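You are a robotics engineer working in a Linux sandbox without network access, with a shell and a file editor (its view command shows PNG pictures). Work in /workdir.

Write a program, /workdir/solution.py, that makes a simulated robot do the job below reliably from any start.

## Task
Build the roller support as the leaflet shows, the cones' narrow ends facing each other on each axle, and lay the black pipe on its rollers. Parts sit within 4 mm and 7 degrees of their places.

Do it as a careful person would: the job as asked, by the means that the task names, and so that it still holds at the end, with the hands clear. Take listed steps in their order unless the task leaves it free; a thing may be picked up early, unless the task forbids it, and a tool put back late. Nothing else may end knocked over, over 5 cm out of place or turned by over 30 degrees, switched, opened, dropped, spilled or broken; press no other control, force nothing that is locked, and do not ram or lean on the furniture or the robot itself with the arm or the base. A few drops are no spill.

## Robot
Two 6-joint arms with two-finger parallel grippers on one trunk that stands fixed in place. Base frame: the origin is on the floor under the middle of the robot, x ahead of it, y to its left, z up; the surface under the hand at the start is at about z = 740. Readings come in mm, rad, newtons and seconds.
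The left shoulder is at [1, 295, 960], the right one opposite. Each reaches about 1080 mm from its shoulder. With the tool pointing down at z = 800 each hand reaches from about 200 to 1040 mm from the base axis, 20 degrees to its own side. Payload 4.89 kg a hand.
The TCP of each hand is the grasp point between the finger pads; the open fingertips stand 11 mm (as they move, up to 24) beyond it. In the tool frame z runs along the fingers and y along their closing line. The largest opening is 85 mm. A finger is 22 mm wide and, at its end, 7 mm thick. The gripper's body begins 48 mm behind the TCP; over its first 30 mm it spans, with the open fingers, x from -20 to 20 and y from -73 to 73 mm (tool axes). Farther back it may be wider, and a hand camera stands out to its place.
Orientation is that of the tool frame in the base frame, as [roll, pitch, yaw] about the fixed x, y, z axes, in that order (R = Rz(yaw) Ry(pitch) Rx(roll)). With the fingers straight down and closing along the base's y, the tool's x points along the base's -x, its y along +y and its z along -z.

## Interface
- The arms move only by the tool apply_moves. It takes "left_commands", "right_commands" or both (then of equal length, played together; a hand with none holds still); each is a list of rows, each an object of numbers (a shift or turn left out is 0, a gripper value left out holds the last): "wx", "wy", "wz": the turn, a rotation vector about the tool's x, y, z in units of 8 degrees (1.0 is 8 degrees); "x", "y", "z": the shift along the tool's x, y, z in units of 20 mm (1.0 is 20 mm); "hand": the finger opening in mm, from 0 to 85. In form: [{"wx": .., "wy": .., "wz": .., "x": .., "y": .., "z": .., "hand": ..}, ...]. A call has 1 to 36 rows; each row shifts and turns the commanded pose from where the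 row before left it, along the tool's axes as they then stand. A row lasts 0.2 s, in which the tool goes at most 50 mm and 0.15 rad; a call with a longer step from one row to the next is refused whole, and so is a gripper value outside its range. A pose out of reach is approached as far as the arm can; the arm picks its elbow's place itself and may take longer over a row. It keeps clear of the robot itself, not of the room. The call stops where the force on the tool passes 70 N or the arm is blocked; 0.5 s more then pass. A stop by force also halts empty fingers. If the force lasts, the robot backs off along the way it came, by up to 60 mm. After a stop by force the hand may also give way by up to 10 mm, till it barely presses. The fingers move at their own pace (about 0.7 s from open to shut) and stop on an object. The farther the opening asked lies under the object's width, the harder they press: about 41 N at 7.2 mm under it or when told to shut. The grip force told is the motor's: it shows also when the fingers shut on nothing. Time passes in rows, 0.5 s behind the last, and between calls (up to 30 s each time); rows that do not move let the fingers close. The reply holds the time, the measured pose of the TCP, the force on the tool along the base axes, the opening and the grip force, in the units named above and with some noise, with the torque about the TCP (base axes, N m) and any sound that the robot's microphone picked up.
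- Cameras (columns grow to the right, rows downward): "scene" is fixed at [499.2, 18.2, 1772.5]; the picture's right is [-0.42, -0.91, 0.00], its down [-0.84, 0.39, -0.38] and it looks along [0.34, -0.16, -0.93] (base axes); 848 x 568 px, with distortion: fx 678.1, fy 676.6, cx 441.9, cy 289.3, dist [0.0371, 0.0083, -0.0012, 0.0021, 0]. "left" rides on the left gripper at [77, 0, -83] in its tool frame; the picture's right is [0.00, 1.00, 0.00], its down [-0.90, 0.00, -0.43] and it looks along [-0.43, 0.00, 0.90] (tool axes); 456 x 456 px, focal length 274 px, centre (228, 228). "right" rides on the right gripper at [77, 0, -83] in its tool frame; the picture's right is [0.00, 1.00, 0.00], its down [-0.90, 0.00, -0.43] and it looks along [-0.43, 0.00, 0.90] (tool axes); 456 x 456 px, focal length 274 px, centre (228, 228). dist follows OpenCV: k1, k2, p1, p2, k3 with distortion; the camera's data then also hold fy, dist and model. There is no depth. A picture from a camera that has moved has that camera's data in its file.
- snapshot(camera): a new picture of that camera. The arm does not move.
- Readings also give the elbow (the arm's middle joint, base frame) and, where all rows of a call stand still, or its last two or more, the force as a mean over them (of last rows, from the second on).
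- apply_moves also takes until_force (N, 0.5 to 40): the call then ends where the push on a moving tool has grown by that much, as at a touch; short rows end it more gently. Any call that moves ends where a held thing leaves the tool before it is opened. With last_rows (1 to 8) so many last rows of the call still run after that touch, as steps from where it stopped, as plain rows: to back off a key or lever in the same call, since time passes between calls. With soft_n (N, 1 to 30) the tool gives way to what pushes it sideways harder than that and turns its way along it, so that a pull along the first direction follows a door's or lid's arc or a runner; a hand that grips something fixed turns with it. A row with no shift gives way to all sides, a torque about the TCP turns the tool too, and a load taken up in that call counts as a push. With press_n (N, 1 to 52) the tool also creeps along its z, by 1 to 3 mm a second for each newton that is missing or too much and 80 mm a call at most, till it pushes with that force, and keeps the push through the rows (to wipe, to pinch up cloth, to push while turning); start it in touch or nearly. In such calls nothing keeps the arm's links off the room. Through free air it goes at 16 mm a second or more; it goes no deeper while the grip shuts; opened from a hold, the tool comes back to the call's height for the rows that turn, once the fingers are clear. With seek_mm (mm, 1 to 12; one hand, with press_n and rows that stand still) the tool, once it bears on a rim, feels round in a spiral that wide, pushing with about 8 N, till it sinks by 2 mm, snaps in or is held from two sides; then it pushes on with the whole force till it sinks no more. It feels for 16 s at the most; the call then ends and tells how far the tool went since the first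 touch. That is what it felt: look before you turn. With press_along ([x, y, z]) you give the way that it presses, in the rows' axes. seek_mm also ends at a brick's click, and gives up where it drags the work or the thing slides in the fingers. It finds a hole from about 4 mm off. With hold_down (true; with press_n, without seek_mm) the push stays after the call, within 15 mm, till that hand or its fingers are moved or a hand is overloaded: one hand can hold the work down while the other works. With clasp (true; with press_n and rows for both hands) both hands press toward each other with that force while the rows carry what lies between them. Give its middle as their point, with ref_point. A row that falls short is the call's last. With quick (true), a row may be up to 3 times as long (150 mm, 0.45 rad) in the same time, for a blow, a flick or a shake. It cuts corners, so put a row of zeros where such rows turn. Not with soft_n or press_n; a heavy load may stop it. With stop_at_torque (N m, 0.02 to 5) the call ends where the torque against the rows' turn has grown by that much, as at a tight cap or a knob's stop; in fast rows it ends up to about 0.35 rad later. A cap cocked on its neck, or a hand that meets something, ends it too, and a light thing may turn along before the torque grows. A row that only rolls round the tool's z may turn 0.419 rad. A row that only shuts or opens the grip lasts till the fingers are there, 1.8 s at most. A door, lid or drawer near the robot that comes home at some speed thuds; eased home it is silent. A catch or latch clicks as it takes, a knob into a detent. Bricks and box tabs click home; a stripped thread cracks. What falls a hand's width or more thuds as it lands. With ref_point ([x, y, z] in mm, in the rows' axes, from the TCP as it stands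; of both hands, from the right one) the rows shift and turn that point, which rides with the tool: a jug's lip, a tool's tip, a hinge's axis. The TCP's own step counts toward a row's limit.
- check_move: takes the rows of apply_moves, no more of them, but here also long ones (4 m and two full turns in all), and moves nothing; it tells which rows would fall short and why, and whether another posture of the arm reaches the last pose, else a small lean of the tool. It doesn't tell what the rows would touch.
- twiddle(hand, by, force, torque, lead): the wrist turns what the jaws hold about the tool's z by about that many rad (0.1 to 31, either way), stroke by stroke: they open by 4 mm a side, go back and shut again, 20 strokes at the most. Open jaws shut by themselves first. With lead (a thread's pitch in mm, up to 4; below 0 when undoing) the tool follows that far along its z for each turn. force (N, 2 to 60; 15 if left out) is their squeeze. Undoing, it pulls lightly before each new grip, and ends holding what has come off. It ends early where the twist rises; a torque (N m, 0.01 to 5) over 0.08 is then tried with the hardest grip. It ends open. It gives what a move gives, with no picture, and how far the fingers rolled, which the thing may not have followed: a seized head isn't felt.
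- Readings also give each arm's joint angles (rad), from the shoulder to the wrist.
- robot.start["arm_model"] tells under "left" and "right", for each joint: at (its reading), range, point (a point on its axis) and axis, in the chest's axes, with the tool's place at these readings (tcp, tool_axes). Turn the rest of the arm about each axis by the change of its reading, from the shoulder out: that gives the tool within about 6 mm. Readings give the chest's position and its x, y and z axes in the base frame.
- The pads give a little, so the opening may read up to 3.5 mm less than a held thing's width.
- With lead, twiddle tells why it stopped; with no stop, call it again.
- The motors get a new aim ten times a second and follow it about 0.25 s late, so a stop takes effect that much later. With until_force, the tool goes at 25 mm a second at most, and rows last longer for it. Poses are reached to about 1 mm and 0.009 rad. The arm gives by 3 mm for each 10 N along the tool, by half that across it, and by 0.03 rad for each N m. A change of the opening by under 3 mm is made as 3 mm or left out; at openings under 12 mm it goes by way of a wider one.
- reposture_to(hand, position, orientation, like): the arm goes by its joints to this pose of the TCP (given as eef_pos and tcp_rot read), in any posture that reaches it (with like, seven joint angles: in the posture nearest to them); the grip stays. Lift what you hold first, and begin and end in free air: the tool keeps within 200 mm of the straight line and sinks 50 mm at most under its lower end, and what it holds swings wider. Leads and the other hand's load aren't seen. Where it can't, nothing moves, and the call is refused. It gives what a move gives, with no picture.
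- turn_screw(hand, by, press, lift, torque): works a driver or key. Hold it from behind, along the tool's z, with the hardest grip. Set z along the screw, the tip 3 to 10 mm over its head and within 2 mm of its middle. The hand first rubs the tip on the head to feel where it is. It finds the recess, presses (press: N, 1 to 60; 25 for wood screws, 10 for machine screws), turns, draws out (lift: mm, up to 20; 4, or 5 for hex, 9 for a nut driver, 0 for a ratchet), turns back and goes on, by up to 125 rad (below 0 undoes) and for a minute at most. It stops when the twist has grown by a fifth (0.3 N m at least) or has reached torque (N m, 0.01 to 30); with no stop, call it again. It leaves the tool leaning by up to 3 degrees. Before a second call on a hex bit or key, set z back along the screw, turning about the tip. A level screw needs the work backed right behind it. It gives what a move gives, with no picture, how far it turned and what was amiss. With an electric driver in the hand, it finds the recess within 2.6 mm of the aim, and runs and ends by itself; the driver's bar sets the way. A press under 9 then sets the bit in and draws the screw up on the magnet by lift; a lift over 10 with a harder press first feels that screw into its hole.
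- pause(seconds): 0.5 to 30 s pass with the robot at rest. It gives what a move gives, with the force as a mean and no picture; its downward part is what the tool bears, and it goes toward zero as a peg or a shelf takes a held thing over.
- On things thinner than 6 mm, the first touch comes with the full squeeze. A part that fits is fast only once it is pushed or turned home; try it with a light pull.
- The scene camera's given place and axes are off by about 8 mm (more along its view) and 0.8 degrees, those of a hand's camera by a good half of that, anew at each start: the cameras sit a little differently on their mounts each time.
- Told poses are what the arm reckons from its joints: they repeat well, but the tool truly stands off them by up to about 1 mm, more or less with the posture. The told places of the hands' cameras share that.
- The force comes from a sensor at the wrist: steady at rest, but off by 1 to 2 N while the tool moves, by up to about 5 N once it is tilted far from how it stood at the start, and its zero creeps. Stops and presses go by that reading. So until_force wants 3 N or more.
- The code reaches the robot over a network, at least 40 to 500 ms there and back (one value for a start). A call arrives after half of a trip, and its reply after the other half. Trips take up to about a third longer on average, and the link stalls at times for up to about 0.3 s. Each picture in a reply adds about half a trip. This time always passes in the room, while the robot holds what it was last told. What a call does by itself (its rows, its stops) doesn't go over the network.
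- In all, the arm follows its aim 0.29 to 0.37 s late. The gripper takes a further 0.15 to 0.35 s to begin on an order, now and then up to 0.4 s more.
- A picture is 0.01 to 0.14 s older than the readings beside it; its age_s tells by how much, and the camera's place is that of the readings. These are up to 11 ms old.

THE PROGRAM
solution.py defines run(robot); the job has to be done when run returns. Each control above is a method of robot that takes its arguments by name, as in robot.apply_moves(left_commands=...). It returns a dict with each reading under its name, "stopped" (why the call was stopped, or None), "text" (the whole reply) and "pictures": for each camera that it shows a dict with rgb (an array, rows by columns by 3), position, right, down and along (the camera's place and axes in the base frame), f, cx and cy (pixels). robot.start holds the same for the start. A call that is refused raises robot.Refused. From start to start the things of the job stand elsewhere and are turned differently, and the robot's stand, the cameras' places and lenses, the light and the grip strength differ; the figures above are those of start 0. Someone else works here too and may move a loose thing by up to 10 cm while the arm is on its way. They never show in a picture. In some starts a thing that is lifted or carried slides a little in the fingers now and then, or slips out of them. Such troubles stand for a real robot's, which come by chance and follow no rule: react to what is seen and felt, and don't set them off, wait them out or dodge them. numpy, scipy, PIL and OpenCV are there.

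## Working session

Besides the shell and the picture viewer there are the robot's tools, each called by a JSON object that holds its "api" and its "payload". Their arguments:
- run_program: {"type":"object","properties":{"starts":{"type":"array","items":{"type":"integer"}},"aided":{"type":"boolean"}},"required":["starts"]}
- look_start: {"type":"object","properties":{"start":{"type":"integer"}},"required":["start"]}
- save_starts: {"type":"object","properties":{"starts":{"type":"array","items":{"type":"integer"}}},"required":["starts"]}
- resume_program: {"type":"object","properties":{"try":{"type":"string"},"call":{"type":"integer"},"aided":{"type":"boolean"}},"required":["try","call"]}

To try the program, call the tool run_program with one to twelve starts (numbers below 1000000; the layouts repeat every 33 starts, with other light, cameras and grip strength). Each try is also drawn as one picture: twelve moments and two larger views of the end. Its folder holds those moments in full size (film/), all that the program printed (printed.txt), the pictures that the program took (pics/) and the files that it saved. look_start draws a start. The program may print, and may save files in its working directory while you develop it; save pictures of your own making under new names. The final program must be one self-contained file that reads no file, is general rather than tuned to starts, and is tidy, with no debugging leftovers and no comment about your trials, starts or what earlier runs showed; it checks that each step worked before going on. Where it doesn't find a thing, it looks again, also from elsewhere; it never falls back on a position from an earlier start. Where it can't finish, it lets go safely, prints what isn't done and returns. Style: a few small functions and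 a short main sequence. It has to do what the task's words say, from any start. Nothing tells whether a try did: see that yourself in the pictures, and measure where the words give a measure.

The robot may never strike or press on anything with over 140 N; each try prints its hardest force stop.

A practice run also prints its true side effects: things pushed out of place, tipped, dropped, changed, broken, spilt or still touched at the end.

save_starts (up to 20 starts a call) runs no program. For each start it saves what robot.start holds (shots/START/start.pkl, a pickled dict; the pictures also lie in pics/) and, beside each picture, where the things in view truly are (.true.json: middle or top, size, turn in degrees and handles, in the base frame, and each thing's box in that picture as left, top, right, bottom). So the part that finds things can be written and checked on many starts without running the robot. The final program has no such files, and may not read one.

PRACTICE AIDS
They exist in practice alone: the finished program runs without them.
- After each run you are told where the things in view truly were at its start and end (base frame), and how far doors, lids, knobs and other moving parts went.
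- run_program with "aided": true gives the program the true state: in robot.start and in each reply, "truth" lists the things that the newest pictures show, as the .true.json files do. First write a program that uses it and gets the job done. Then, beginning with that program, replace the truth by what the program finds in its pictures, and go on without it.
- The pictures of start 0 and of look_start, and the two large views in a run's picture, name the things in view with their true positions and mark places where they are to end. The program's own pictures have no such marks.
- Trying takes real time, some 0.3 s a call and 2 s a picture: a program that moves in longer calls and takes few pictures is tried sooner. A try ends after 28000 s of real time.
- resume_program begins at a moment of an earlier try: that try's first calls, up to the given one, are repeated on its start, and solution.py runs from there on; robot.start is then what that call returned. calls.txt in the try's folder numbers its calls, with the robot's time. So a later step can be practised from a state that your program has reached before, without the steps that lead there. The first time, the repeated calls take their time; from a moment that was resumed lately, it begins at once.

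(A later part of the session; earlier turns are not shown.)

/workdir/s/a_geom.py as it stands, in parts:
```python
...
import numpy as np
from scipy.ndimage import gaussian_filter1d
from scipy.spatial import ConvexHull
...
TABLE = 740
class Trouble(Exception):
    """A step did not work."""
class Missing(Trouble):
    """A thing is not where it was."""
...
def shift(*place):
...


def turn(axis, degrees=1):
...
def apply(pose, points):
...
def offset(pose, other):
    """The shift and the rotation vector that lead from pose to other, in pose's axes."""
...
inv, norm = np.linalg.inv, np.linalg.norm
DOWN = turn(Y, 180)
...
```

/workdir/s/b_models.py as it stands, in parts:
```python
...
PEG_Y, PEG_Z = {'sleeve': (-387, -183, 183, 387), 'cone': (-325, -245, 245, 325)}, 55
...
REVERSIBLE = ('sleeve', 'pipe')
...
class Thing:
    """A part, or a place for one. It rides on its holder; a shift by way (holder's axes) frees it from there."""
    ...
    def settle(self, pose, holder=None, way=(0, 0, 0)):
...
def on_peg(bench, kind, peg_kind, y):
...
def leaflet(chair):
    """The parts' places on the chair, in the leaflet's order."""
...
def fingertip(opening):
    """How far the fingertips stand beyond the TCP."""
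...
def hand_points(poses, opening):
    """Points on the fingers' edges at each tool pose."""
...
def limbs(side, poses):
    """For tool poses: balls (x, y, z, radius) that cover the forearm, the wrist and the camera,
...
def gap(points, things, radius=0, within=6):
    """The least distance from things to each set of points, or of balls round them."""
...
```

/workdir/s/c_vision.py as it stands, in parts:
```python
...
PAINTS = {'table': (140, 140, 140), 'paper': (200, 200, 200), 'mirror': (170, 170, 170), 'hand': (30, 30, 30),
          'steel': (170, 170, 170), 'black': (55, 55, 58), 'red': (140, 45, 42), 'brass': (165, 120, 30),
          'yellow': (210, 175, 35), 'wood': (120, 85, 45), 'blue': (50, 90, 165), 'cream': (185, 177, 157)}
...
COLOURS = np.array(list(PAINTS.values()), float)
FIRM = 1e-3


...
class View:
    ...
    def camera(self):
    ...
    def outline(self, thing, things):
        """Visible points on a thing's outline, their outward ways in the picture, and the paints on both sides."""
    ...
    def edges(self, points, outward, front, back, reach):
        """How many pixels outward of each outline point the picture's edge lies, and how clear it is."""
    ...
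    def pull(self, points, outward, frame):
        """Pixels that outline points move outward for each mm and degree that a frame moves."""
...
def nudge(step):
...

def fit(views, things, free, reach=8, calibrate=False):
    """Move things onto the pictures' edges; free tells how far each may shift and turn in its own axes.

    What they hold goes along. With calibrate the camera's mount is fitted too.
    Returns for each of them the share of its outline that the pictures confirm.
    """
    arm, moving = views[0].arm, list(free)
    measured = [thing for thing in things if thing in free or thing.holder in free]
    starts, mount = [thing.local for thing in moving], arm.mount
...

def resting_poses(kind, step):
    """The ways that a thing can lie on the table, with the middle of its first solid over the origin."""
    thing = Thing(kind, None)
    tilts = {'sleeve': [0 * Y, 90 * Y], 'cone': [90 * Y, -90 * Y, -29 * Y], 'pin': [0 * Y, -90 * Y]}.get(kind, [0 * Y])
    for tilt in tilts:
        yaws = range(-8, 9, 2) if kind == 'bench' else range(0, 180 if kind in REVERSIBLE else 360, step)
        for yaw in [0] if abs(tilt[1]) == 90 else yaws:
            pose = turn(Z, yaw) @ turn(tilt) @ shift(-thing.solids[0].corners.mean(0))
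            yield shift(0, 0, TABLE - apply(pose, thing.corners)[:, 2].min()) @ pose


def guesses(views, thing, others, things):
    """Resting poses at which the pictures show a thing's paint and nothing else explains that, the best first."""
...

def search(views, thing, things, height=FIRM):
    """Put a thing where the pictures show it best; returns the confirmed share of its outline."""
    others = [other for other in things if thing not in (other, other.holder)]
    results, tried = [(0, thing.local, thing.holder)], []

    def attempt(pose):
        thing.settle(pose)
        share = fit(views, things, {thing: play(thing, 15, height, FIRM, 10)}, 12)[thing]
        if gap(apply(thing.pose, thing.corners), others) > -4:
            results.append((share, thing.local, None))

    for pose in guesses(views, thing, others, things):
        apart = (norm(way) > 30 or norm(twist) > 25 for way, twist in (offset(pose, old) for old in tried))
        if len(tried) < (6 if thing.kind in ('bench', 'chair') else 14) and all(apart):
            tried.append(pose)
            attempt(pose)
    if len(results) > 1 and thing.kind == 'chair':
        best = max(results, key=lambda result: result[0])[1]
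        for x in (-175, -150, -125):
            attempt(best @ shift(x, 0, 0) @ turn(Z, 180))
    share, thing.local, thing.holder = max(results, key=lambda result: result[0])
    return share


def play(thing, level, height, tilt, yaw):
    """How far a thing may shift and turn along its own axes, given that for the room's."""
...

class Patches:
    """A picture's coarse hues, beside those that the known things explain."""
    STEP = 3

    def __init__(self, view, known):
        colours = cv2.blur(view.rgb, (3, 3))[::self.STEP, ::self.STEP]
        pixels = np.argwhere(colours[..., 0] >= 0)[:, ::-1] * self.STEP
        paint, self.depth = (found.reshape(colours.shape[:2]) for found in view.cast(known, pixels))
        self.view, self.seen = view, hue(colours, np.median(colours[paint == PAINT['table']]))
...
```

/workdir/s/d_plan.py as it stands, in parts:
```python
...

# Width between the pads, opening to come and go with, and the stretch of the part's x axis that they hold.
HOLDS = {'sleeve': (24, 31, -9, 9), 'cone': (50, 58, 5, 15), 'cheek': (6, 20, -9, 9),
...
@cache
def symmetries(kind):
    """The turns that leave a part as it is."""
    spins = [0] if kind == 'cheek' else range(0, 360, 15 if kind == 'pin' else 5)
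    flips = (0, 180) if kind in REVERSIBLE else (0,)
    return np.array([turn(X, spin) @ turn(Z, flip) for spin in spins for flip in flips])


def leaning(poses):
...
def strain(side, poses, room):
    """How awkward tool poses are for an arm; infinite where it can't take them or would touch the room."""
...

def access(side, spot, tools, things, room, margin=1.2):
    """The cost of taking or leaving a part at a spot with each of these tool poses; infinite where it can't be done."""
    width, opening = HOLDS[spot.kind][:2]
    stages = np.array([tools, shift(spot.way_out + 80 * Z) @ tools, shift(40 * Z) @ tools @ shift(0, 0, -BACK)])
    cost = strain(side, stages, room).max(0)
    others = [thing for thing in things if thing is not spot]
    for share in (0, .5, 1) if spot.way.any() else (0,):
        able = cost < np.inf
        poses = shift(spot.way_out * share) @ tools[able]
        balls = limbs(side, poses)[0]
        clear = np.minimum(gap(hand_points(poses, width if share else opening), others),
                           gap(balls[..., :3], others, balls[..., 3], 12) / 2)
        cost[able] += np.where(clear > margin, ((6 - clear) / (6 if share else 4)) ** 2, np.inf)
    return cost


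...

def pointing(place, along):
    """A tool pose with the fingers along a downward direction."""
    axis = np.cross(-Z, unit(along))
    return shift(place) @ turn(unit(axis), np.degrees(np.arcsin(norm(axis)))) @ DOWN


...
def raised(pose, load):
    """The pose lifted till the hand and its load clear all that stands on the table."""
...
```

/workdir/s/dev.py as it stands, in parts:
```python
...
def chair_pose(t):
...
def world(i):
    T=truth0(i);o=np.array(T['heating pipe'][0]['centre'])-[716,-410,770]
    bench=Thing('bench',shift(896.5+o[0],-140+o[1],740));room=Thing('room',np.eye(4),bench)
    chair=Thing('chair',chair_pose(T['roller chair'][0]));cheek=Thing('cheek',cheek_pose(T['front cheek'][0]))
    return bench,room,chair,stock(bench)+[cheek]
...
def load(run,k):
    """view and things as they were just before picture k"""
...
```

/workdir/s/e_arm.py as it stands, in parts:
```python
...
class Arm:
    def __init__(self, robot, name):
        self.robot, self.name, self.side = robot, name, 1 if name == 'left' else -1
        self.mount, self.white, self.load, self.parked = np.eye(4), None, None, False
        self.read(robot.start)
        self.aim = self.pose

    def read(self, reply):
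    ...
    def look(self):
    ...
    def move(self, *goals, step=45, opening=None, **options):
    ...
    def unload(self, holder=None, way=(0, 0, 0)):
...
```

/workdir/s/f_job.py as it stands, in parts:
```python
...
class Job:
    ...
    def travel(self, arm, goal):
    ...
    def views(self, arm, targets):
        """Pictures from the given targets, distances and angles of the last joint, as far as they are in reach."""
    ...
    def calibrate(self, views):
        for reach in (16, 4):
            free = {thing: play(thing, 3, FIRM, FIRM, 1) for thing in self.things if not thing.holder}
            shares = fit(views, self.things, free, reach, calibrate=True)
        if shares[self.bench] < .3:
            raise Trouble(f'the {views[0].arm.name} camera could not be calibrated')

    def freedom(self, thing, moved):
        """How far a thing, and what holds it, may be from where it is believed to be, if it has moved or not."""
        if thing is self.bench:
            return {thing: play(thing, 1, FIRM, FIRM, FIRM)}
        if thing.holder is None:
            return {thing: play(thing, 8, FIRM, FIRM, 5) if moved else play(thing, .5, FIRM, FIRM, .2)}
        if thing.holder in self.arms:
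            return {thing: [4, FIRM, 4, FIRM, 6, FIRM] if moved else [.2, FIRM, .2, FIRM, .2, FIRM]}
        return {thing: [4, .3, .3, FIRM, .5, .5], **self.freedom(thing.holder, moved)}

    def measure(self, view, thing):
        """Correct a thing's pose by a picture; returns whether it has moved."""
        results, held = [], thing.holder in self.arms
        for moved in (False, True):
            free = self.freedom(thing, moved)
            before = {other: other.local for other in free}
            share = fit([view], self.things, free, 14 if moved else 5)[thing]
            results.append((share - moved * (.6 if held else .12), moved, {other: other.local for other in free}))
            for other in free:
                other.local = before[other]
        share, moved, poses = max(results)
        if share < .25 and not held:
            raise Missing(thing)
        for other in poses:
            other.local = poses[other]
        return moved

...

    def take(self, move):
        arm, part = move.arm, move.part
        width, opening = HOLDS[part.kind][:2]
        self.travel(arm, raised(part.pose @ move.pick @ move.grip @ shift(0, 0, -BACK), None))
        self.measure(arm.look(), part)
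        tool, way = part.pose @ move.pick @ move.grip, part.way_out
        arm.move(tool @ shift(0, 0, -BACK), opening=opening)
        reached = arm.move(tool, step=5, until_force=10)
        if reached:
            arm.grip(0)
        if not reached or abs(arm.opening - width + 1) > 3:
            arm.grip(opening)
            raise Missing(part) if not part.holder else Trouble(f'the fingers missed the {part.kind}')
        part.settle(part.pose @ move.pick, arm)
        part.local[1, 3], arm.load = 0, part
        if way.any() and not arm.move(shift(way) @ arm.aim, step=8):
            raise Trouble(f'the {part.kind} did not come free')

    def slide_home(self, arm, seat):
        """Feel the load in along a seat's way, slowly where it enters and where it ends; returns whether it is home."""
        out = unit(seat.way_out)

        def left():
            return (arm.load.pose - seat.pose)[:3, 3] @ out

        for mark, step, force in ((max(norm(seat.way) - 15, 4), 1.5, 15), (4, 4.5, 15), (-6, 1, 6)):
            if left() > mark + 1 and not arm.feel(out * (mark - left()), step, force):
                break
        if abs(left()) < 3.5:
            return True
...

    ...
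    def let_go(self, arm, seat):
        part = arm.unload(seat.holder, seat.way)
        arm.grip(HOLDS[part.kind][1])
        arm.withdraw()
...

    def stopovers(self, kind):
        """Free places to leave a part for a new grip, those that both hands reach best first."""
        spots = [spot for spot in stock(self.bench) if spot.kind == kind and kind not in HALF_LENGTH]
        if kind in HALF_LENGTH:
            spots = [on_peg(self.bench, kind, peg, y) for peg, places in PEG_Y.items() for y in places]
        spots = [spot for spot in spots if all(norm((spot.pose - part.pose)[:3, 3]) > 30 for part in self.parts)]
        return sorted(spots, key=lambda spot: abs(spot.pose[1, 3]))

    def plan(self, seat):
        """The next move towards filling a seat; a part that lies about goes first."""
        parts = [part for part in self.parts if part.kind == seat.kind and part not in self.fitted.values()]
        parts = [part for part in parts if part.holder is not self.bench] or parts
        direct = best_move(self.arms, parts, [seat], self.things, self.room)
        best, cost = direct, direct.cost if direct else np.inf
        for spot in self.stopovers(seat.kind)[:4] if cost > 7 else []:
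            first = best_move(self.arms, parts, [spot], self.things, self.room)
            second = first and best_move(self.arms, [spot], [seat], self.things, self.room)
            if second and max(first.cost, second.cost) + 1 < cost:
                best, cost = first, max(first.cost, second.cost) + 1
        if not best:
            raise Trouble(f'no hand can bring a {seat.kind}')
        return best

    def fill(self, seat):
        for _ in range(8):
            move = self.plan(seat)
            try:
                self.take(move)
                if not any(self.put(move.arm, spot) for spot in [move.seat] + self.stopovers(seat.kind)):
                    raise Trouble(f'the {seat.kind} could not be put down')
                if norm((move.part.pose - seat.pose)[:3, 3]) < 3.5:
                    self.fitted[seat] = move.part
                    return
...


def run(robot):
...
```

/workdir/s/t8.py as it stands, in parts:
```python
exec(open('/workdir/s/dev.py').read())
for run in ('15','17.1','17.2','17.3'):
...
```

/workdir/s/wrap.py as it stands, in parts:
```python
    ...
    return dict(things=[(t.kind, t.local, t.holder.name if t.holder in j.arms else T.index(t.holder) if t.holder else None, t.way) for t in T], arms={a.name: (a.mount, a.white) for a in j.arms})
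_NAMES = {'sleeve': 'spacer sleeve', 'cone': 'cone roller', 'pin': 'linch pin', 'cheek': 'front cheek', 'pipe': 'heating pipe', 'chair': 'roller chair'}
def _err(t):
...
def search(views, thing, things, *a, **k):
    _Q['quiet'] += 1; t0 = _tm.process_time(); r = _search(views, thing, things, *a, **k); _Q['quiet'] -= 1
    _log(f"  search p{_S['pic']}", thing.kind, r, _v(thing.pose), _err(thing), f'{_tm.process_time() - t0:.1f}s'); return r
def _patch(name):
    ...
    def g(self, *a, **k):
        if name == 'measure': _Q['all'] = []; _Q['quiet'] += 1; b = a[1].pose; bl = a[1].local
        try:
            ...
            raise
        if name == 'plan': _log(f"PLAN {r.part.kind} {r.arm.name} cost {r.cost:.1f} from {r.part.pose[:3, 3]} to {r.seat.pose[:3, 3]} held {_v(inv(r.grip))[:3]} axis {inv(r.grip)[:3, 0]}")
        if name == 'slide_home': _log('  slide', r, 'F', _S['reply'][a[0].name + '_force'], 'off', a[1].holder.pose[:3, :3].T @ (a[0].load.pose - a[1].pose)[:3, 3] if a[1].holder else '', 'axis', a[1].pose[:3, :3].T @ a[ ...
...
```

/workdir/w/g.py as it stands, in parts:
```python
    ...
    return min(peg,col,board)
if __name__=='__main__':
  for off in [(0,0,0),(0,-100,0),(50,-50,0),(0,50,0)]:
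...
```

```bash
cd /workdir; cat > s/chk.py <<'EOF'
# chk.py run... : final state against the seats, and the notable log lines
exec(open('/workdir/s/dev.py').read())
import re
NAMES={'sleeve':'spacer sleeve','cone':'cone roller','pin':'linch pin','cheek':'front cheek','pipe':'heating pipe'}
def judge(truth):
    T={}
    for t in truth: T.setdefault(t['name'],[]).append(t)
    if 'roller chair' not in T: return 'chair not seen'
    c=Thing('chair',chair_pose(T['roller chair'][0]));out=[];ok=True
    for s in leaflet(c):
        p=apply(s.pose,(s.corners.min(0)+s.corners.max(0))/2);L=T.get(NAMES[s.kind],[])
        t=min(L,key=lambda t:norm(p-t['centre'])) if L else None
        d=norm(p-t['centre']) if t else 99
        if s.kind=='pin' and t: out.append(f"{d:.1f}/{180-t.get('tilt',180)}")
        elif s.kind in('pipe','cheek') and t: out.append(f"{d:.1f}/{(t['yaw']-T['roller chair'][0]['yaw']+90)%180-90:.0f}")
        else: out.append(f'{d:.1f}')
        ok&=d<3.8
    return ('OK  ' if ok else 'BAD ')+' '.join(out)
if __name__=='__main__':
  for a in sys.argv[1:]:
    for d in sorted(glob.glob(f'/workdir/runs/{int(a):03d}_*'),key=lambda d:int(d.split('start')[1])):
        try: e=pickle.load(open(d+'/end.pkl','rb'));j=judge(e['truth']) if e['truth'] else 'unaided'
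        except Exception as x: j=repr(x)
        print('==',d.split('/')[-1],j,open(d+'/printed.txt').read()[-100:].strip())
        for l in open(d+'/log.txt'):
            if re.search('TROUBLE|SOUND|left the tool|slide False|DROP|Error',l) or ('search' in l and float(l.split()[0])>60): print('  ',l[:170].rstrip())
EOF
python3 s/chk.py 18; ls runs/018_start0 | grep -v v_
```

```text
== 018_start0 BAD 1.0 1.1 1.0 1.3 1.0 1.2 1.2 1.1 1.3/0 0.6/6 100.4/6 269.5/68 Not done: the pin is lost
    511.9 c203  TROUBLE in measure Missing the pin is not where it was
    521.3 c208   search p50 pin 0 [782.3 -239.8 802.4 116.2 22.0 -114.7] err[0.3 0.2 0.4] tilt174/179 0.1s
    531.3 c212   search p52 pin 0.3333333333333333 [802.5 -246.0 758.0 0 0 19.6] err[20.5 -6.0 -44.0] tilt174/90 0.6s
    546.8 c218   search p55 pin 0 [802.5 -246.0 758.0 0 0 19.6] err[20.5 -6.0 -44.0] tilt174/90 0.2s
    557.9 c222   search p57 pin 0 [802.5 -246.0 758.0 0 0 19.6] err[20.5 -6.0 -44.0] tilt174/90 0.1s
    567.8 c226   search p59 pin 0 [802.5 -246.0 758.0 0 0 19.6] err[20.5 -6.0 -44.0] tilt174/90 0.1s
    580.7 c231   search p61 pin 0 [802.5 -246.0 758.0 0 0 19.6] err[20.5 -6.0 -44.0] tilt174/90 0.1s
    590.6 c235   search p63 pin 0 [802.5 -246.0 758.0 0 0 19.6] err[20.5 -6.0 -44.0] tilt174/90 0.1s
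    605.4 c240   search p65 pin 0 [802.5 -246.0 758.0 0 0 19.6] err[20.5 -6.0 -44.0] tilt174/90 0.1s
    615.4 c244   search p67 pin 0.4 [787.8 -234.4 758.0 0 0 86.0] err[5.8 5.6 -44.0] tilt174/90 0.7s
    631.0 c250   search p70 pin 0 [787.8 -234.4 758.0 0 0 86.0] err[5.8 5.6 -44.0] tilt174/90 0.3s
    642.1 c254   search p72 pin 0 [787.8 -234.4 758.0 0 0 86.0] err[5.8 5.6 -44.0] tilt174/90 0.1s
    652.0 c258   search p74 pin 0 [787.8 -234.4 758.0 0 0 86.0] err[5.8 5.6 -44.0] tilt174/90 0.1s
    664.9 c263   search p76 pin 0 [787.8 -234.4 758.0 0 0 86.0] err[5.8 5.6 -44.0] tilt174/90 0.1s
    675.0 c267   search p78 pin 0 [787.8 -234.4 758.0 0 0 86.0] err[5.8 5.6 -44.0] tilt174/90 0.1s
    675.0 c267  TROUBLE in find_again Trouble the pin is lost
== 018_start1 BAD 1.4 1.2 1.1 1.1 1.4 1.0 1.2 1.2 1.2/0 2.1/6 98.8/6 413.3/-6 np.arccos(t.pose[2, 0 if t.kind not in ('chair', 'cheek') else 2])):.0f}"
Not done: the pin is lost
     83.6 c28   STOP right row 5 (right hand): the held thing left the tool; the comma [855.6, -323.4, 852.8] F [0.7, -1.2, -0.2] w 0.0
     83.6 c28  TROUBLE in travel Missing the sleeve is not where it was
     95.9 c34   search p11 sleeve 0.7563025210084033 [807.3 -323.5 752.0 0 0 137.2] err[-0.7 0.5 0] tilt90/90 0.4s
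    111.6 c40   search p14 sleeve 0.9213973799126638 [807.0 -323.9 752.0 0 0 139.5] err[-1.0 0.1 0] tilt90/90 0.8s
    558.4 c218  TROUBLE in measure Missing the pin is not where it was
    570.6 c223   search p56 pin 0 [686.9 50.9 802.5 -74.5 65.9 74.3] err[-1.1 -0.1 0.5] tilt174/180 0.1s
    580.8 c227   search p58 pin 0 [686.9 50.9 802.5 -74.5 65.9 74.3] err[-1.1 -0.1 0.5] tilt174/180 0.1s
    593.8 c232   search p60 pin 0 [686.9 50.9 802.5 -74.5 65.9 74.3] err[-1.1 -0.1 0.5] tilt174/180 0.1s
    609.7 c237   search p62 pin 0 [686.9 50.9 802.5 -74.5 65.9 74.3] err[-1.1 -0.1 0.5] tilt174/180 0.1s
    624.6 c242   search p64 pin 0 [686.9 50.9 802.5 -74.5 65.9 74.3] err[-1.1 -0.1 0.5] tilt174/180 0.1s
    634.8 c246   search p66 pin 0 [686.9 50.9 802.5 -74.5 65.9 74.3] err[-1.1 -0.1 0.5] tilt174/180 0.1s
    647.9 c251   search p68 pin 0 [686.9 50.9 802.5 -74.5 65.9 74.3] err[-1.1 -0.1 0.5] tilt174/180 0.1s
    658.0 c255   search p70 pin 0 [686.9 50.9 802.5 -74.5 65.9 74.3] err[-1.1 -0.1 0.5] tilt174/180 0.1s
    671.0 c260   search p72 pin 0 [686.9 50.9 802.5 -74.5 65.9 74.3] err[-1.1 -0.1 0.5] tilt174/180 0.1s
    686.9 c265   search p74 pin 0 [686.9 50.9 802.5 -74.5 65.9 74.3] err[-1.1 -0.1 0.5] tilt174/180 0.1s
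    701.9 c270   search p76 pin 0 [686.9 50.9 802.5 -74.5 65.9 74.3] err[-1.1 -0.1 0.5] tilt174/180 0.1s
    712.0 c274   search p78 pin 0 [686.9 50.9 802.5 -74.5 65.9 74.3] err[-1.1 -0.1 0.5] tilt174/180 0.1s
    712.0 c274  TROUBLE in find_again Trouble the pin is lost
== 018_start2 BAD 120.4 156.1 299.4 260.5 274.5 231.4 51.5 112.0 161.8/-36 297.0/0 315.9/0 304.3/9 Not done: no hand can bring a sleeve
     95.1 c31   STOP right row 8 (right hand): the held thing left the tool; the comma [752.5, -62.6, 845.9] F [-0.6, 0.3, 0.1] w 0.0
     95.1 c31  TROUBLE in put Missing the sleeve is not where it was
    110.6 c37   search p12 sleeve 0.7222222222222222 [750.4 -80.9 759.0 0.4 90.0 -0.4] err[0.4 0.1 0] tilt0/180 0.5s
    126.3 c43   search p15 sleeve 0.6190476190476191 [750.4 -81.0 759.0 0.1 90.0 -0.1] err[0.4 0 0] tilt0/180 0.7s
    126.3 c43  TROUBLE in plan Trouble no hand can bring a sleeve
== 018_start3 BAD 1.2 1.1 1.4 100.7 29.5 104.9 77.9 78.1 196.5/70 391.7/0 294.6/0 328.3/-78 Not done: the cone is lost
    207.9 c80   STOP right row 28 (right hand): the held thing left the tool; the comm [802.0, -311.9, 880.1] F [-0.3, -0.6, 0.3] w 32.7
    207.9 c80   SOUND ['heard: thud']
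    207.9 c80  TROUBLE in travel Missing the cone is not where it was
    218.6 c85   search p23 cone 0.4918032786885246 [711.1 -236.9 755.0 0.4 -90.0 0.4] err[3.1 2.1 -6.0] tilt16/0 1.2s
    234.9 c91   search p26 cone 0.317016317016317 [708.9 -234.7 764.6 -35.3 -14.5 -140.8] err[0.9 4.3 3.6] tilt16/61 2.1s
    248.0 c95   search p28 cone 0.4838709677419355 [707.9 -235.6 755.0 1.3 90.0 -1.3] err[-0.1 3.4 -6.0] tilt16/180 1.3s
    264.5 c101   search p31 cone 0.31451612903225806 [709.4 -233.7 755.0 0.1 90.0 -0.1] err[1.4 5.3 -6.0] tilt16/180 2.0s
    277.6 c105   search p33 cone 0.5673076923076923 [705.7 -247.6 761.4 -6.0 -28.9 -35.8] err[-2.3 -8.6 0.4] tilt16/61 0.7s
    293.4 c111   search p36 cone 0.292817679558011 [709.1 -233.5 755.0 -0.1 90.0 0.1] err[1.1 5.5 -6.0] tilt16/180 2.0s
    306.4 c115   search p38 cone 0 [709.1 -233.5 755.0 -0.1 90.0 0.1] err[1.1 5.5 -6.0] tilt16/180 0.3s
    319.8 c120   search p40 cone 0 [709.1 -233.5 755.0 -0.1 90.0 0.1] err[1.1 5.5 -6.0] tilt16/180 0.7s
    330.5 c124   search p42 cone 0 [709.1 -233.5 755.0 -0.1 90.0 0.1] err[1.1 5.5 -6.0] tilt16/180 0.2s
    345.4 c129   search p44 cone 0.5349794238683128 [711.2 -236.7 755.0 0.1 -90.0 0.1] err[3.2 2.3 -6.0] tilt16/0 1.1s
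    361.6 c135   search p47 cone 0.30727762803234504 [709.2 -233.5 755.0 -0.4 90.0 0.4] err[1.2 5.5 -6.0] tilt16/180 1.8s
    374.4 c139   search p49 cone 0.46408839779005523 [708.2 -234.0 755.0 -0.9 90.0 0.9] err[0.2 5.0 -6.0] tilt16/180 1.1s
    390.6 c145   search p52 cone 0.2899728997289973 [709.3 -233.8 755.0 0.4 90.0 -0.4] err[1.3 5.2 -6.0] tilt16/180 1.8s
    403.4 c149   search p54 cone 0.5555555555555556 [706.7 -253.3 767.2 -5.4 -29.0 -37.9] err[-1.3 -14.3 6.2] tilt16/61 0.6s
    419.1 c155   search p57 cone 0.3651685393258427 [709.4 -233.4 755.0 -0.5 90.0 0.5] err[1.4 5.6 -6.0] tilt16/180 1.7s
    431.8 c159   search p59 cone 0 [709.4 -233.4 755.0 -0.5 90.0 0.5] err[1.4 5.6 -6.0] tilt16/180 0.3s
    445.2 c164   search p61 cone 0 [709.4 -233.4 755.0 -0.5 90.0 0.5] err[1.4 5.6 -6.0] tilt16/180 0.7s
    455.8 c168   search p63 cone 0 [709.4 -233.4 755.0 -0.5 90.0 0.5] err[1.4 5.6 -6.0] tilt16/180 0.2s
    455.8 c168  TROUBLE in find_again Trouble the cone is lost
== 018_start4 BAD 1.0 1.3 1.2 1.0 1.1 29.8 78.2 77.2 236.1/53 358.5/0 406.5/0 245.9/21 Not done: the arm did not get through
    230.2 c82   STOP right row 13 (right hand): the held thing left the tool; the comm [855.8, -124.7, 881.4] F [-0.1, -0.5, -0.3] w 16.4
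    230.2 c82  TROUBLE in travel Missing the cone is not where it was
    244.6 c87   search p23 cone 0.6298701298701299 [905.1 -86.4 760.8 -5.3 -29.1 -38.6] err[-0.9 -0.4 1.8] tilt119/61 0.9s
    261.2 c93   search p26 cone 0.7493403693931399 [905.2 -85.6 760.6 -9.7 -28.0 -40.7] err[-0.8 0.4 1.6] tilt119/61 1.4s
    362.6 c135   STOP left row 7 (left hand): the held thing left the tool; the comman [853.4, 182.5, 879.6] F [0.2, 0.1, -1.4] w 34.0
    362.6 c135   SOUND ['heard: thud']
    362.6 c135  TROUBLE in travel Missing the cone is not where it was
    373.0 c140   search p37 cone 0.8518518518518519 [858.2 211.1 755.0 1.2 -90.0 1.2] err[1.2 0.1 0] tilt180/0 0.8s
    389.4 c146   search p40 cone 0.8502673796791443 [858.1 210.9 755.0 -0.2 -90.0 -0.2] err[1.1 -0.1 0] tilt180/0 1.5s
    407.2 c152  TROUBLE in travel Trouble the arm did not get through
== 018_start5 BAD 1.2 1.3 1.2 1.2 29.5 30.3 77.6 78.5 182.5/1 468.9/0 371.2/0 274.8/-83 Not done: the arm did not get through
    237.1 c96   STOP right row 6 (right hand): the held thing left the tool; the comma [847.8, 102.7, 803.5] F [1.0, -0.8, 0.3] w 38.4
    237.1 c96  TROUBLE in take Missing the cone is not where it was
    249.1 c102   search p27 cone 0.9471153846153846 [840.8 116.8 755.0 -0.3 -90.0 -0.3] err[0.8 -0.2 0] tilt180/0 0.7s
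    264.6 c108   search p30 cone 0.9294117647058824 [840.6 117.0 755.0 -0.6 -90.0 -0.6] err[0.6 0 0] tilt180/0 1.4s
    285.3 c115  TROUBLE in travel Trouble the arm did not get through
calls.txt
end.pkl
film
film.png
log.txt
pics
printed.txt
solution.py
```

```bash
cd /workdir; python3 - <<'EOF'
import glob,re
for d in sorted(glob.glob('runs/018_*')):
    print(d[-6:],end=' ')
    for l in open(d+'/log.txt'):
        if 'PLAN' in l: print('\n   ',l.split()[3],l.split()[4],re.search(r'held (\[.*?\])',l)[1],re.search(r'axis (\[.*?\])',l)[1],end=' ')
        if 'HELD' in l: m=re.search(r'HELD (\S+?)\[.*?err(\[.*?\]) tilt(\S+)',l);print(m[1],m[2],m[3],end=' | ') if m else 0
        if 'left the tool' in l: print('DROP',end=' ')
    print()
EOF
tail -4 runs/018_start4/log.txt; tail -4 runs/018_start5/log.txt; grep -E "see p(48|49) pin" runs/018_start0/log.txt
```

```text
start0 
    sleeve right [-6.0 0 12.7] [-1.0 0 0] 0.63 [0.5 -0.1 0.2] 90/90 | 0.68 [0.5 -0.2 -0.2] 90/90 | 
    sleeve left [-5.9 0 13.5] [-1.0 0 0.1] 0.50 [1.5 0.1 -0.8] 90/90 | 0.61 [1.5 0.3 -0.1] 90/90 | 
    cone right [10.0 0 5.4] [-1.0 0 0] 0.73 [-0.6 0.2 0.5] 90/90 | 0.77 [0.1 -0.6 -0.2] 90/90 | 
    cone right [10.0 0 5.4] [-1.0 0 0] 0.61 [-0.7 -0.6 0.6] 90/90 | 0.63 [-0.4 -0.1 0.3] 90/90 | 
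    cone right [-9.7 0 7.8] [1.0 0 0.3] 0.71 [0 0.3 0.2] 90/90 | 0.73 [0.5 0 -0.6] 90/90 | 
    cone left [9.9 0 9.0] [-1.0 0 0.1] 0.23 [0 -0.4 -0.6] 90/90 | 0.24 [0.4 -0.2 -0.4] 90/90 | 
    sleeve right [-6.0 0 12.7] [-1.0 0 0] 0.71 [0.4 -0.1 -0.4] 90/90 | 0.88 [0 -0.6 -0.2] 90/90 | 
    sleeve left [-5.9 0 13.5] [-1.0 0 0.1] 0.40 [0.8 0.8 0.4] 90/90 | 0.51 [1.0 0.2 -0.2] 90/90 | 
    cheek right [0 0 8.0] [1.0 0 0] 0.84 [0 0.7 -0.3] 0/0 | 0.85 [-0.2 0.8 -0.3] 0/0 | 
    pin right [4.9 0 31.3] [0.3 0 1.0] 0.54 [0.1 0.3 -0.4] 180/180 | 0.35 [0.6 -0.3 -0.1] 180/180 | 
start1 
    sleeve right [-6.0 0 12.7] [-1.0 0 0] DROP 
    sleeve right [6.0 0 17.7] [-1.0 0 0] 0.75 [0.2 -0.8 0.5] 90/90 | 0.46 [0.1 -0.6 0.8] 90/90 | 
    sleeve left [-5.9 0 13.5] [-1.0 0 0.1] 0.66 [-0.5 0.4 0.1] 90/90 | 0.67 [-0.6 0.2 0] 90/90 | 
    cone right [10.0 0 5.4] [-1.0 0 0] 0.83 [-0.5 0.3 -0.2] 90/90 | 0.83 [-0.3 0.8 -0.8] 90/90 | 
    cone right [10.0 0 5.4] [-1.0 0 0] 0.75 [-0.6 0.7 -0.4] 90/90 | 0.62 [-0.6 1.2 -0.4] 90/90 | 
    cone left [9.9 0 9.0] [-1.0 0 0.1] 0.09 [-0.7 -0.6 -0.2] 90/90 | 0.14 [-0.6 -0.5 0.3] 90/90 | 
    cone left [9.9 0 9.0] [-1.0 0 0.1] 0.09 [-0.4 -1.0 0.3] 90/90 | 0.11 [-0.1 -0.2 0.7] 90/90 | 
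    sleeve right [-6.0 0 12.7] [-1.0 0 0] 0.60 [0 0.2 -0.4] 90/90 | 0.55 [-0.4 0.3 -0.1] 90/90 | 
    sleeve left [-5.9 0 13.5] [-1.0 0 0.1] 0.60 [0.2 -0.9 -0.5] 90/90 | 0.65 [-0.3 -1.1 0.1] 90/90 | 
    cheek left [0 0 8.0] [1.0 0 -0.1] 0.11 [0.2 -0.5 -0.2] 0/0 | 0.03 [0.1 -0.6 0.2] 0/0 | 
    pin left [3.9 0 32.4] [0.3 0 1.0] 0.74 [-0.7 -0.6 -0.2] 180/180 | 0.66 [-0.4 0.1 0.3] 180/180 | 
start2 
    sleeve right [-5.9 0 13.5] [-1.0 0 0.1] 0.71 [0.4 0.2 0.3] 90/90 | DROP 
start3 
    sleeve right [-6.0 0 12.7] [-1.0 0 0] 0.67 [0.3 0.4 -0.4] 90/90 | 0.68 [0.4 0.4 -0.7] 90/90 | 
    sleeve right [-5.9 0 13.5] [-1.0 0 0.1] 0.62 [0.2 0.7 0.4] 90/90 | 0.71 [-0.2 0.5 -0.1] 90/90 | 
    cone right [10.0 0 5.4] [-1.0 0 0] 0.76 [-0.1 0.7 -0.6] 90/90 | 0.77 [-0.4 1.2 -0.6] 90/90 | 
    cone right [10.0 0 5.4] [-1.0 0 0] DROP 
start4 
    sleeve right [-6.0 0 12.7] [-1.0 0 0] 0.67 [0 0.4 -0.3] 90/90 | 0.66 [-0.5 -0.3 0.5] 90/90 | 
    sleeve right [-5.9 0 13.5] [-1.0 0 0.1] 0.58 [-0.5 0.1 0] 90/90 | 0.65 [0.2 0.1 -0.4] 90/90 | 
    cone right [10.0 0 5.4] [-1.0 0 0] 0.72 [0.3 0.2 -0.8] 90/90 | 0.73 [0.3 0.1 -0.4] 90/90 | 
    cone right [10.0 0 5.4] [-1.0 0 0] DROP 
    cone right [13.9 0 12.2] [-1.0 0 -0.1] 0.54 [0.5 -0.2 0.9] 89/90 | 0.53 [0.4 0.3 0.5] 90/90 | 
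    cone left [9.9 0 9.0] [-1.0 0 0.1] 0.21 [-0.2 1.3 0.1] 90/90 | 0.18 [-0.4 1.4 0.2] 90/90 | 
    cone left [9.9 0 9.0] [-1.0 0 0.1] DROP 
    cone left [9.9 0 15.3] [-0.7 0 -0.7] 
start5 
    sleeve right [-6.0 0 12.7] [-1.0 0 0] 0.56 [0.4 -0.2 0] 90/90 | 0.56 [0.2 -0.8 0.5] 90/90 | 
    sleeve right [-5.9 0 13.5] [-1.0 0 0.1] 0.73 [-0.4 0.2 -0.4] 90/90 | 0.76 [0.1 0.3 0.5] 90/90 | 
    cone right [10.0 0 5.4] [-1.0 0 0] 0.68 [0 0 -0.5] 90/90 | 0.83 [-0.6 -0.5 -0.2] 90/90 | 
    cone right [10.0 0 5.4] [-1.0 0 0] 0.75 [-0.5 0.1 -0.5] 90/90 | 0.80 [0 -0.2 -1.0] 90/90 | 
    cone right [-5.8 0 8.8] [1.0 0 0.3] DROP 
    cone left [-7.1 0 12.4] [0.7 0 -0.7] 
 389.4 c146 PLAN cone left cost 6.2 from [858.1 210.9 755.0] to [833.6 -185.6 795.0] held [9.9 0 15.3] axis [-0.7 0 -0.7]
 398.0 c148   see p41 cone 0.72[0 0.2 0.5 0 0 0] 0.70[0 0.5 0.9 0 0 0] -> err[0.6 0.1 0] tilt180/0
 407.2 c152   STOP left row 8 (left hand): the force on the tool passed its limit a [844.7, 212.1, 815.9] F [-2.2, 3.2, -5.6] w 49.6
 407.2 c152  TROUBLE in travel Trouble the arm did not get through
 264.6 c108 PLAN cone left cost 4.5 from [840.6 117.0 755.0] to [822.0 -223.5 795.0] held [-7.1 0 12.4] axis [0.7 0 -0.7]
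 276.7 c111   see p31 cone 0.16[0 0 -0.2 0 0 0] 0.90[0 1.8 -2.2 0.1 0 0] -> err[2.8 1.8 0] tilt180/0
 285.3 c115   STOP left row 8 (left hand): the force on the tool passed its limit a [834.8, 115.3, 820.0] F [2.4, 0.7, 2.1] w 49.6
 285.3 c115  TROUBLE in travel Trouble the arm did not get through
 511.9 c203   see p48 pin 0.11[-0.5 0 0 0 0 0] 0.14[-0.3 0 0 0 0 0] -> err[0.3 0.2 0.4] tilt174/179
```

```bash
cd /workdir/s; python3 - <<'EOF'
def sub(f,a,b,n=1):
    s=open(f).read(); assert s.count(a)>=1,(f,a); open(f,'w').write(s.replace(a,b) if n==0 else s.replace(a,b,n))
def cut(f,a,b,new):
    s=open(f).read(); i=s.index(a); j=s.index(b,i) if b else len(s); open(f,'w').write(s[:i]+new+s[j:])
sub('a_geom.py','from scipy.ndimage','from scipy.linalg import block_diag\nfrom scipy.ndimage')
sub('c_vision.py','FIRM = 1e-3\n','')
cut('c_vision.py','def fit(','def resting_poses','''def play(thing, level, height=0, tilt=0, yaw=0):
    """Freedom for a thing to shift and turn along the room's axes."""
    return block_diag(thing.pose[:3, :3].T * (level, level, height), thing.pose[:3, :3].T * (tilt, tilt, yaw))


def fit(views, things, free, reach, calibrate=False):
    """Move things onto the pictures' edges, and with calibrate the camera's mount too.

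    For each thing to be moved, free holds six likely motions in its own axes; what it holds goes along.
    Returns for each the share of its outline that the pictures confirm.
    """
    arm, moving = views[0].arm, list(free)
    measured = [thing for thing in things if thing in free or thing.holder in free]
    starts, mount = [thing.local for thing in moving], arm.mount
    motions = block_diag(*free.values(), np.diag([6, 6, 6, 1, 1, 1]) * calibrate, .3 * np.eye(len(PAINTS)))
    state, size = np.zeros(len(motions)), 6 * len(moving) + 6
    for reach in (reach, reach, max(reach / 2, 3), max(reach / 4, 3), 3):
        rows = [np.zeros((0, len(motions) + 4))]
        for view, (number, thing) in product(views, enumerate(measured)):
            points, outward, front, back = view.outline(thing, things)
            if len(points):
                error, weight = view.edges(points, outward, front, back, reach)
                grade = np.hstack([view.pull(points, outward, other.pose) if other in (thing, thing.holder)
                                   else np.zeros((len(points), 6)) for other in moving]
                                  + [-view.pull(points, outward, view.camera), np.eye(len(PAINTS))[front]]) @ motions
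                slack = np.maximum(1, .7 * view.focal / norm(points - view.camera[:3, 3], axis=1))
                rows.append(np.c_[grade, error + grade[:, :size] @ state[:size], weight, slack, [number] * len(points)])
        rows = np.vstack(rows)
        grade, (error, weight, slack, owner) = rows[:, :-4], rows[:, -4:].T
        for spread in np.geomspace(reach, reach / 5, 6):
            trust = weight / (1 + ((error - grade @ state) / spread) ** 2) ** 2 / (2 * spread) ** 2
            state = np.linalg.solve(grade.T * trust @ grade + np.eye(len(state)), grade.T * trust @ error)
        steps = motions @ state
        for number, thing in enumerate(moving):
            thing.local = starts[number] @ nudge(steps[6 * number:])
        arm.mount = mount @ nudge(steps[size - 6:])
    good = (weight > 0) & (abs(error - grade @ state) < slack)
    return {thing: good[owner == number].sum() / ((owner == number).sum() + 10) for number, thing in enumerate(measured)}


''')
cut('c_vision.py','def search','class Patches','''def search(views, thing, things, height=0):
    """Put a thing where the pictures show it best; returns the confirmed share of its outline."""
    others = [other for other in things if thing not in (other, other.holder)]
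    results, tried, large = [(0, thing.pose)], [], thing.kind in ('bench', 'chair')

    def attempt(pose, tilt=0):
        thing.settle(pose)
        for _ in range(2 if tilt else 1):
            share = fit(views, things, {thing: play(thing, 15, height or tilt, tilt, 10)}, 12)[thing]
        if gap(apply(thing.pose, thing.corners), others) > -4:
            results.append((share - .08 * bool(tilt), thing.pose))

    def ranking():
        return sorted(results, key=lambda result: -result[0])

    for pose in guesses(views, thing, others, things):
        apart = (norm(way) > 30 or norm(twist) > 25 for way, twist in (offset(pose, old) for old in tried))
        if len(tried) < (6 if large else 14) and all(apart):
            tried.append(pose)
            attempt(pose)
    if thing.kind == 'chair':
        for pose in [ranking()[0][1] @ shift(x, 0, 0) @ turn(Z, 180) for x in (-175, -150, -125)]:
            attempt(pose)
    if not large and ranking()[0][0] < .7:
        for pose in [pose for _, pose in ranking()[:3]] + tried[:4]:
            attempt(pose, tilt=15)
    share, pose = ranking()[0]
    thing.settle(pose)
    return share


''')
cut('d_plan.py','# Width between','@cache\ndef symmetries','''# A way to hold a part: the width between the pads, the opening to come and go with, the stretch of the part's
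# x axis that the pads hold, and whether they hold it by its ends instead.
Hold = namedtuple('Hold', 'width opening start end by_ends', defaults=[0, 0, False])
HOLDS = {'sleeve': [Hold(24, 31, -9, 9), Hold(18, 25, by_ends=True)],
         'cone': [Hold(50, 58, 5, 15), Hold(30, 38, by_ends=True)],
         'pin': [Hold(16, 24, -21.5, -8.5), Hold(49, 57, by_ends=True)],
         'cheek': [Hold(6, 20, -9, 9)], 'pipe': [Hold(48, 62, -9, 9)]}
CRUISE, BACK = TABLE + 110, 45
Move = namedtuple('Move', 'cost arm hold grip part pick seat')


@cache
def grips(kind, hold):
    """Tool poses in the part's frame, and how poorly each holds."""
    line, tip, poses, costs = np.linspace(hold.start, hold.end, 9)[:, None] * X, fingertip(hold.width), [], []
    flips = (0,) if kind in REVERSIBLE else (0, 180)
    pitches = [0] if hold.by_ends else np.arange(-90, 91, 7.5)
    alongs = [0] if hold.by_ends else (-8.5, -6, -3, 0, 3, 6, 8.5) if kind == 'sleeve' else (-6, -3, 0, 3, 6)
    for flip, pitch, along, depth in product(flips, pitches, alongs, (2, 6, 10, 15, 20, 26)):
        grip = shift(line[4] + along * X) @ turn(Y, pitch) @ turn(Z, flip + 90 * hold.by_ends) @ DOWN @ shift(0, 0, depth - tip)
        x, _, z = apply(inv(grip), line).T
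        cover = np.clip(np.minimum((11 - abs(x)) / 3, (tip - z) / 10), 0, 1).mean()
        if cover > .18:
            poses.append(grip), costs.append(3 * (1 - cover) + .01 * abs(along) + .05 * (26 - depth))
    return np.array(poses), np.array(costs)


''')
sub('d_plan.py',"range(0, 360, 15 if kind == 'pin' else 5)","range(0, 360, 15 if kind == 'pin' else 6)")
cut('d_plan.py','def access','def pointing','''def access(side, spot, hold, tools, things, room, margin=1.2):
    """The cost of taking or leaving a part at a spot with each of these tool poses; infinite where it can't be done.

    The empty hand comes and goes along its fingers; so does the loaded one where the spot has no way of its own.
    """
    back, guided = -BACK * tools[:, :3, 2], spot.way.any()
    out = np.broadcast_to(spot.way_out, back.shape) if guided else back
    others, clear = [thing for thing in things if thing is not spot], np.full(len(tools), 6.)
    cost = np.zeros(len(tools))
    for (share, rise), loaded in product(((0, 0), (1, 0), (1, 60), (.3, 0), (.65, 0), (1, 20), (1, 40)), (False, True)):
        able = (cost < np.inf) & (clear > margin)
        poses, away = tools[able].copy(), share * (out if loaded else back)[able] + rise * Z
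        poses[:, :3, 3] += away
        if share in (0, 1) and rise in (0, 60):
            cost[able] = np.maximum(cost[able], strain(side, poses, room))
        balls = limbs(side, poses)[0]
        gaps = [clear[able], gap(hand_points(poses, hold.width if loaded else hold.opening), others),
                gap(balls[..., :3], others, balls[..., 3], 12) / 2]
        if loaded and share and not guided:
            gaps.append(gap(apply(spot.pose, spot.corners) + away[:, None], others) + 2)
        clear[able] = np.min(gaps, 0)
    return np.where(clear > margin, cost + ((6 - clear) / 3.5) ** 2, np.inf)


def best_move(arms, hold, parts, seat, things, room):
    """The easiest way for one hand to bring one of the parts to the seat, or None."""
    held, poorly = grips(seat.kind, hold)
    turns, spots = symmetries(seat.kind), parts + [seat]
    tools = np.array([spot.pose @ turns @ held[:, None] for spot in spots])
    cost = np.array([leaning(tools)] * len(arms))
    known = np.zeros(cost.shape, bool)
    for limit in np.geomspace(.5, 16, 11):
        for a, s in product(range(len(arms)), range(len(spots))):
            other_end = cost[a, -1].min(-1) if s < len(parts) else cost[a, :-1].min((0, 2))
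            due = ~known[a, s] & (cost[a, s] + (poorly + other_end)[:, None] <= limit)
            if due.any():
                cost[a, s][due] = access(arms[a].side, spots[s], hold, tools[s][due], things, room)
                known[a, s] |= due
        total = poorly + cost[:, :-1].min((1, 3)) + cost[:, -1].min(-1)
        if total.min() <= limit:
            a, g = np.unravel_index(total.argmin(), total.shape)
            part, pick = divmod(cost[a, :-1, g].argmin(), len(turns))
            return Move(total.min(), arms[a], hold, held[g], parts[part], turns[pick], seat)
    return None


def best_drop(arm, seat, things, room):
    """The turn of a seat at which an arm leaves its load most easily, the way it holds it now, or None."""
    turns, others = symmetries(seat.kind), [thing for thing in things if thing is not arm.load]
    costs = access(arm.side, seat, arm.hold, seat.pose @ turns @ inv(arm.load.local), others, room, 0)
    return turns[costs.argmin()] if costs.min() < np.inf else None


''')
sub('e_arm.py',"self.mount, self.white, self.load, self.parked = np.eye(4), None, None, False","self.mount, self.white, self.load, self.hold, self.parked = np.eye(4), None, None, None, False")
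f='f_job.py'
sub(f,'play(thing, 3, FIRM, FIRM, 1)','play(thing, 3, yaw=1)')
cut(f,'    def freedom','    def measure','''    def freedom(self, thing, moved):
        """How far a thing, and what holds it, may be from where it is believed to be, if it has moved or not."""
        if thing is self.bench:
            return {thing: play(thing, 1)}
        if thing.holder is None:
            return {thing: play(thing, 8, yaw=5) if moved else play(thing, .5, yaw=.2)}
        if thing.holder in self.arms:
            return {thing: np.diag([4, 0, 4, 0, 6, 0]) * (1 if moved else .04)}
        return {thing: np.diag([6, 2, 2, 0, 6, 6] if moved else [4, .3, .3, 0, .5, .5]), **self.freedom(thing.holder, moved)}

''')
cut(f,'    def take','    def slide_home','''    def take(self, move):
        arm, part, hold = move.arm, move.part, move.hold
        self.travel(arm, raised(part.pose @ move.pick @ move.grip @ shift(0, 0, -BACK), None))
        self.measure(arm.look(), part)
        tool, home = part.pose @ move.pick @ move.grip, (part.holder, part.way)
        back, out = tool @ shift(0, 0, -BACK), shift(part.way_out) @ tool
        arm.move(raised(back, None), opening=hold.opening)
        if arm.move(back, tool, step=5, until_force=10):
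            arm.grip(0)
            if abs(arm.opening - hold.width + 1) < 3:
                part.settle(part.pose @ move.pick, arm)
                arm.load, arm.hold, part.local[1, 3] = part, hold, 0
                if arm.move(*([out] if home[1].any() else [back, raised(back, part)]), step=5, until_force=20):
                    return
                arm.move(back if not home[1].any() and arm.pose[2, 3] > back[2, 3] else tool, tool, step=5, until_force=10)
                arm.unload(*home)
            arm.grip(hold.opening)
        raise Trouble(f'the {part.kind} could not be taken') if part.holder else Missing(part)

''')
sub(f,'arm.grip(HOLDS[part.kind][1])','arm.grip(arm.hold.opening)')
cut(f,'    def stopovers','    def fill','''    def stopovers(self, kind):
        """Free places to leave a part for a new grip, those that both hands reach best first."""
        spots = [on_peg(self.bench, kind, peg, y) for peg, places in PEG_Y.items() for y in places if kind in PEG_Y]
        spots = [spot for spot in spots if all(norm((spot.pose - part.pose)[:3, 3]) > 30 for part in self.parts)]
        spots = sorted(spots, key=lambda spot: abs(spot.pose[1, 3]))[:2]
        standing = [thing for thing in self.things if thing is not self.room and thing.holder not in self.arms]
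        places = apply(self.bench.pose, np.array(list(product(range(-220, -60, 20), range(-340, 341, 20), [3]))))
        space = gap(places[:, None], standing, within=110 if kind in ('cheek', 'pipe') else 70)
        place = places[np.argmax(space - .03 * abs(places[:, 1]))] * (1, 1, 0)
        for pose in resting_poses(kind, 45 if kind == 'cheek' else 90):
            spots.append(Thing(kind, None))
            spots[-1].settle(shift(place) @ pose, self.bench, 12 * Z)
        return spots

    def plan(self, seat):
        """The next move towards filling a seat; a part that lies about goes first."""
        parts = [part for part in self.parts if part.kind == seat.kind and part not in self.fitted.values()]
        parts = [part for part in parts if part.holder is not self.bench] or parts
        holds = HOLDS[seat.kind]
        best = best_move(self.arms, holds[0], parts, seat, self.things, self.room)
        cost = best.cost if best else np.inf
        for spot in self.stopovers(seat.kind):
            second = cost > 9 and best_move(self.arms, holds[0], [spot], seat, self.things, self.room)
            for hold in holds[:1 if spot.way[0] else 2] if second else []:
                first = best_move(self.arms, hold, parts, spot, self.things, self.room)
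                if first and max(first.cost, second.cost) + 1 < cost:
                    best, cost = first, max(first.cost, second.cost) + 1
        if not best:
            raise Trouble(f'no hand can bring a {seat.kind}')
        return best

''')
sub(f,'''        part = arm.unload(seat.holder, seat.way)
''','''        part = arm.unload() if seat.holder is self.bench and seat.way[2] else arm.unload(seat.holder, seat.way)
''')
sub('wrap.py','np.arccos(t.pose[2, 0 if t.kind not in (\'chair\', \'cheek\') else 2])','np.arccos(np.clip(t.pose[2, 0 if t.kind not in (\'chair\', \'cheek\') else 2], -1, 1))')
sub('wrap.py','''        if name == 'measure': _Q['all']''','''        t0 = _tm.process_time()
        if name == 'measure': _Q['all']''')
sub('wrap.py','''axis {inv(r.grip)[:3, 0]}")''','''axis {inv(r.grip)[:3, 0]} {_tm.process_time() - t0:.1f}s")''')
EOF
cat > t10.py <<'EOF'
# replay a search + plan from a run's pictures: t10.py run k0 k1 kind seatno
exec(open('/workdir/s/dev.py').read())
def jobfrom(run,k):
    v,T=load(run,k);j=Job.__new__(Job);j.arms=j.left,j.right=v.arms['left'],v.arms['right'];j.things=T;j.bench,j.room,j.chair=T[0],T[1],T[-2]
    j.parts=T[2:-2]+[T[-1]];j.seats=leaflet(j.chair);j.fitted={i:t for i,t in enumerate(T) if t.holder is j.chair};return j
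def told(m): return f'{m.arm.name} cost {m.cost:.1f} ends={m.hold.by_ends} to {m.seat.pose[:3,3]} held {inv(m.grip)[:3,3]} axis {inv(m.grip)[:3,0]}'
if __name__=='__main__':
  for run,ks,kind,no in (('18.2',(13,14,15),'sleeve',0),('18.3',(24,25,26),'cone',3),('18.4',(38,39,40),'cone',5),('18.5',(28,29,30),'cone',4),('18.4',(24,25,26),'cone',3)):
    j=jobfrom(run,ks[0]);V=[load(run,k)[0] for k in ks];t=[t for t in j.parts if t.kind==kind and t.holder is None][0];t0=time.time()
    print(run,round(search(V,t,j.things),2),t.pose[:3,3],np.degrees(np.arccos(np.clip(t.pose[2,0],-1,1))).round(),[(x['centre'],x['yaw'],x['tilt']) for x in V[0].d['truth'] if t.kind in x['name'] and x['centre'][2]<790],round(time.time()-t0,1));t0=time.time()
    try: print('    ',told(j.plan(j.seats[no])),round(time.time()-t0,1))
    except Trouble as e: print('    ',e,round(time.time()-t0,1))
EOF
python3 t10.py; cat t3.py
```

```text
18.2 0.62 [750.37 -80.99 759.  ] 180.0 [([750.0, -81.0, 759.0], 167.0, 0)] 1.2
     left cost 8.7 ends=False to [ 730.85 -194.01  795.  ] held [-6.74  0.   22.88] axis [-0.79  0.    0.61] 1.7
18.3 0.86 [ 708.44 -238.31  761.25] 162.0 [([708.0, -239.0, 761.0], 150.0, 16)] 2.7
     right cost 6.0 ends=False to [ 840.45 -107.6   795.  ] held [2.83 0.   8.53] axis [-0.71  0.    0.71] 1.3
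18.4 0.85 [858.06 210.9  755.  ] 0.0 [([857.0, 211.0, 755.0], -81.0, 180)] 1.7
     left cost 6.6 ends=False to [ 833.62 -185.62  795.  ] held [11.31  0.   17.67] axis [-0.71  0.   -0.71] 1.2
18.5 0.93 [840.61 116.98 755.  ] 0.0 [([840.0, 117.0, 755.0], -107.0, 180)] 1.4
     left cost 4.7 ends=False to [ 822.   -223.51  795.  ] held [-11.31   0.     6.67] axis [ 0.71 -0.   -0.71] 1.1
18.4 0.7 [904.93 -85.28 760.33] 58.0 [([906.0, -86.0, 759.0], 110.0, 119)] 2.1
     right cost 2.2 ends=False to [ 821.88 -213.97  795.  ] held [12.89  0.   13.05] axis [-0.99  0.   -0.13] 0.9
exec(open('/workdir/s/dev.py').read())
A=[FakeArm(),FakeArm()];A[0].side,A[1].side=1,-1
for i in map(int,sys.argv[1:]):
    bench,room,chair,parts=world(i);things=[bench,room,chair]+parts;out=[];t0=time.time()
    for seat in leaflet(chair):
        src=[p for p in parts if p.kind==seat.kind and p.holder is not chair]
        m=best_move(A,src,[seat],things,room)
        if m is None: out.append(f'{seat.kind[:2]}:NONE');p=src[0];p.settle(seat.pose,chair);continue
        out.append(f"{seat.kind[:2]}{'L' if m.arm.side>0 else 'R'}{m.part.local[1,3]:.0f}:{m.cost:.1f}")
        m.part.settle(seat.pose,chair)
    print(i,f'{time.time()-t0:.0f}s',' '.join(out),flush=True)
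```

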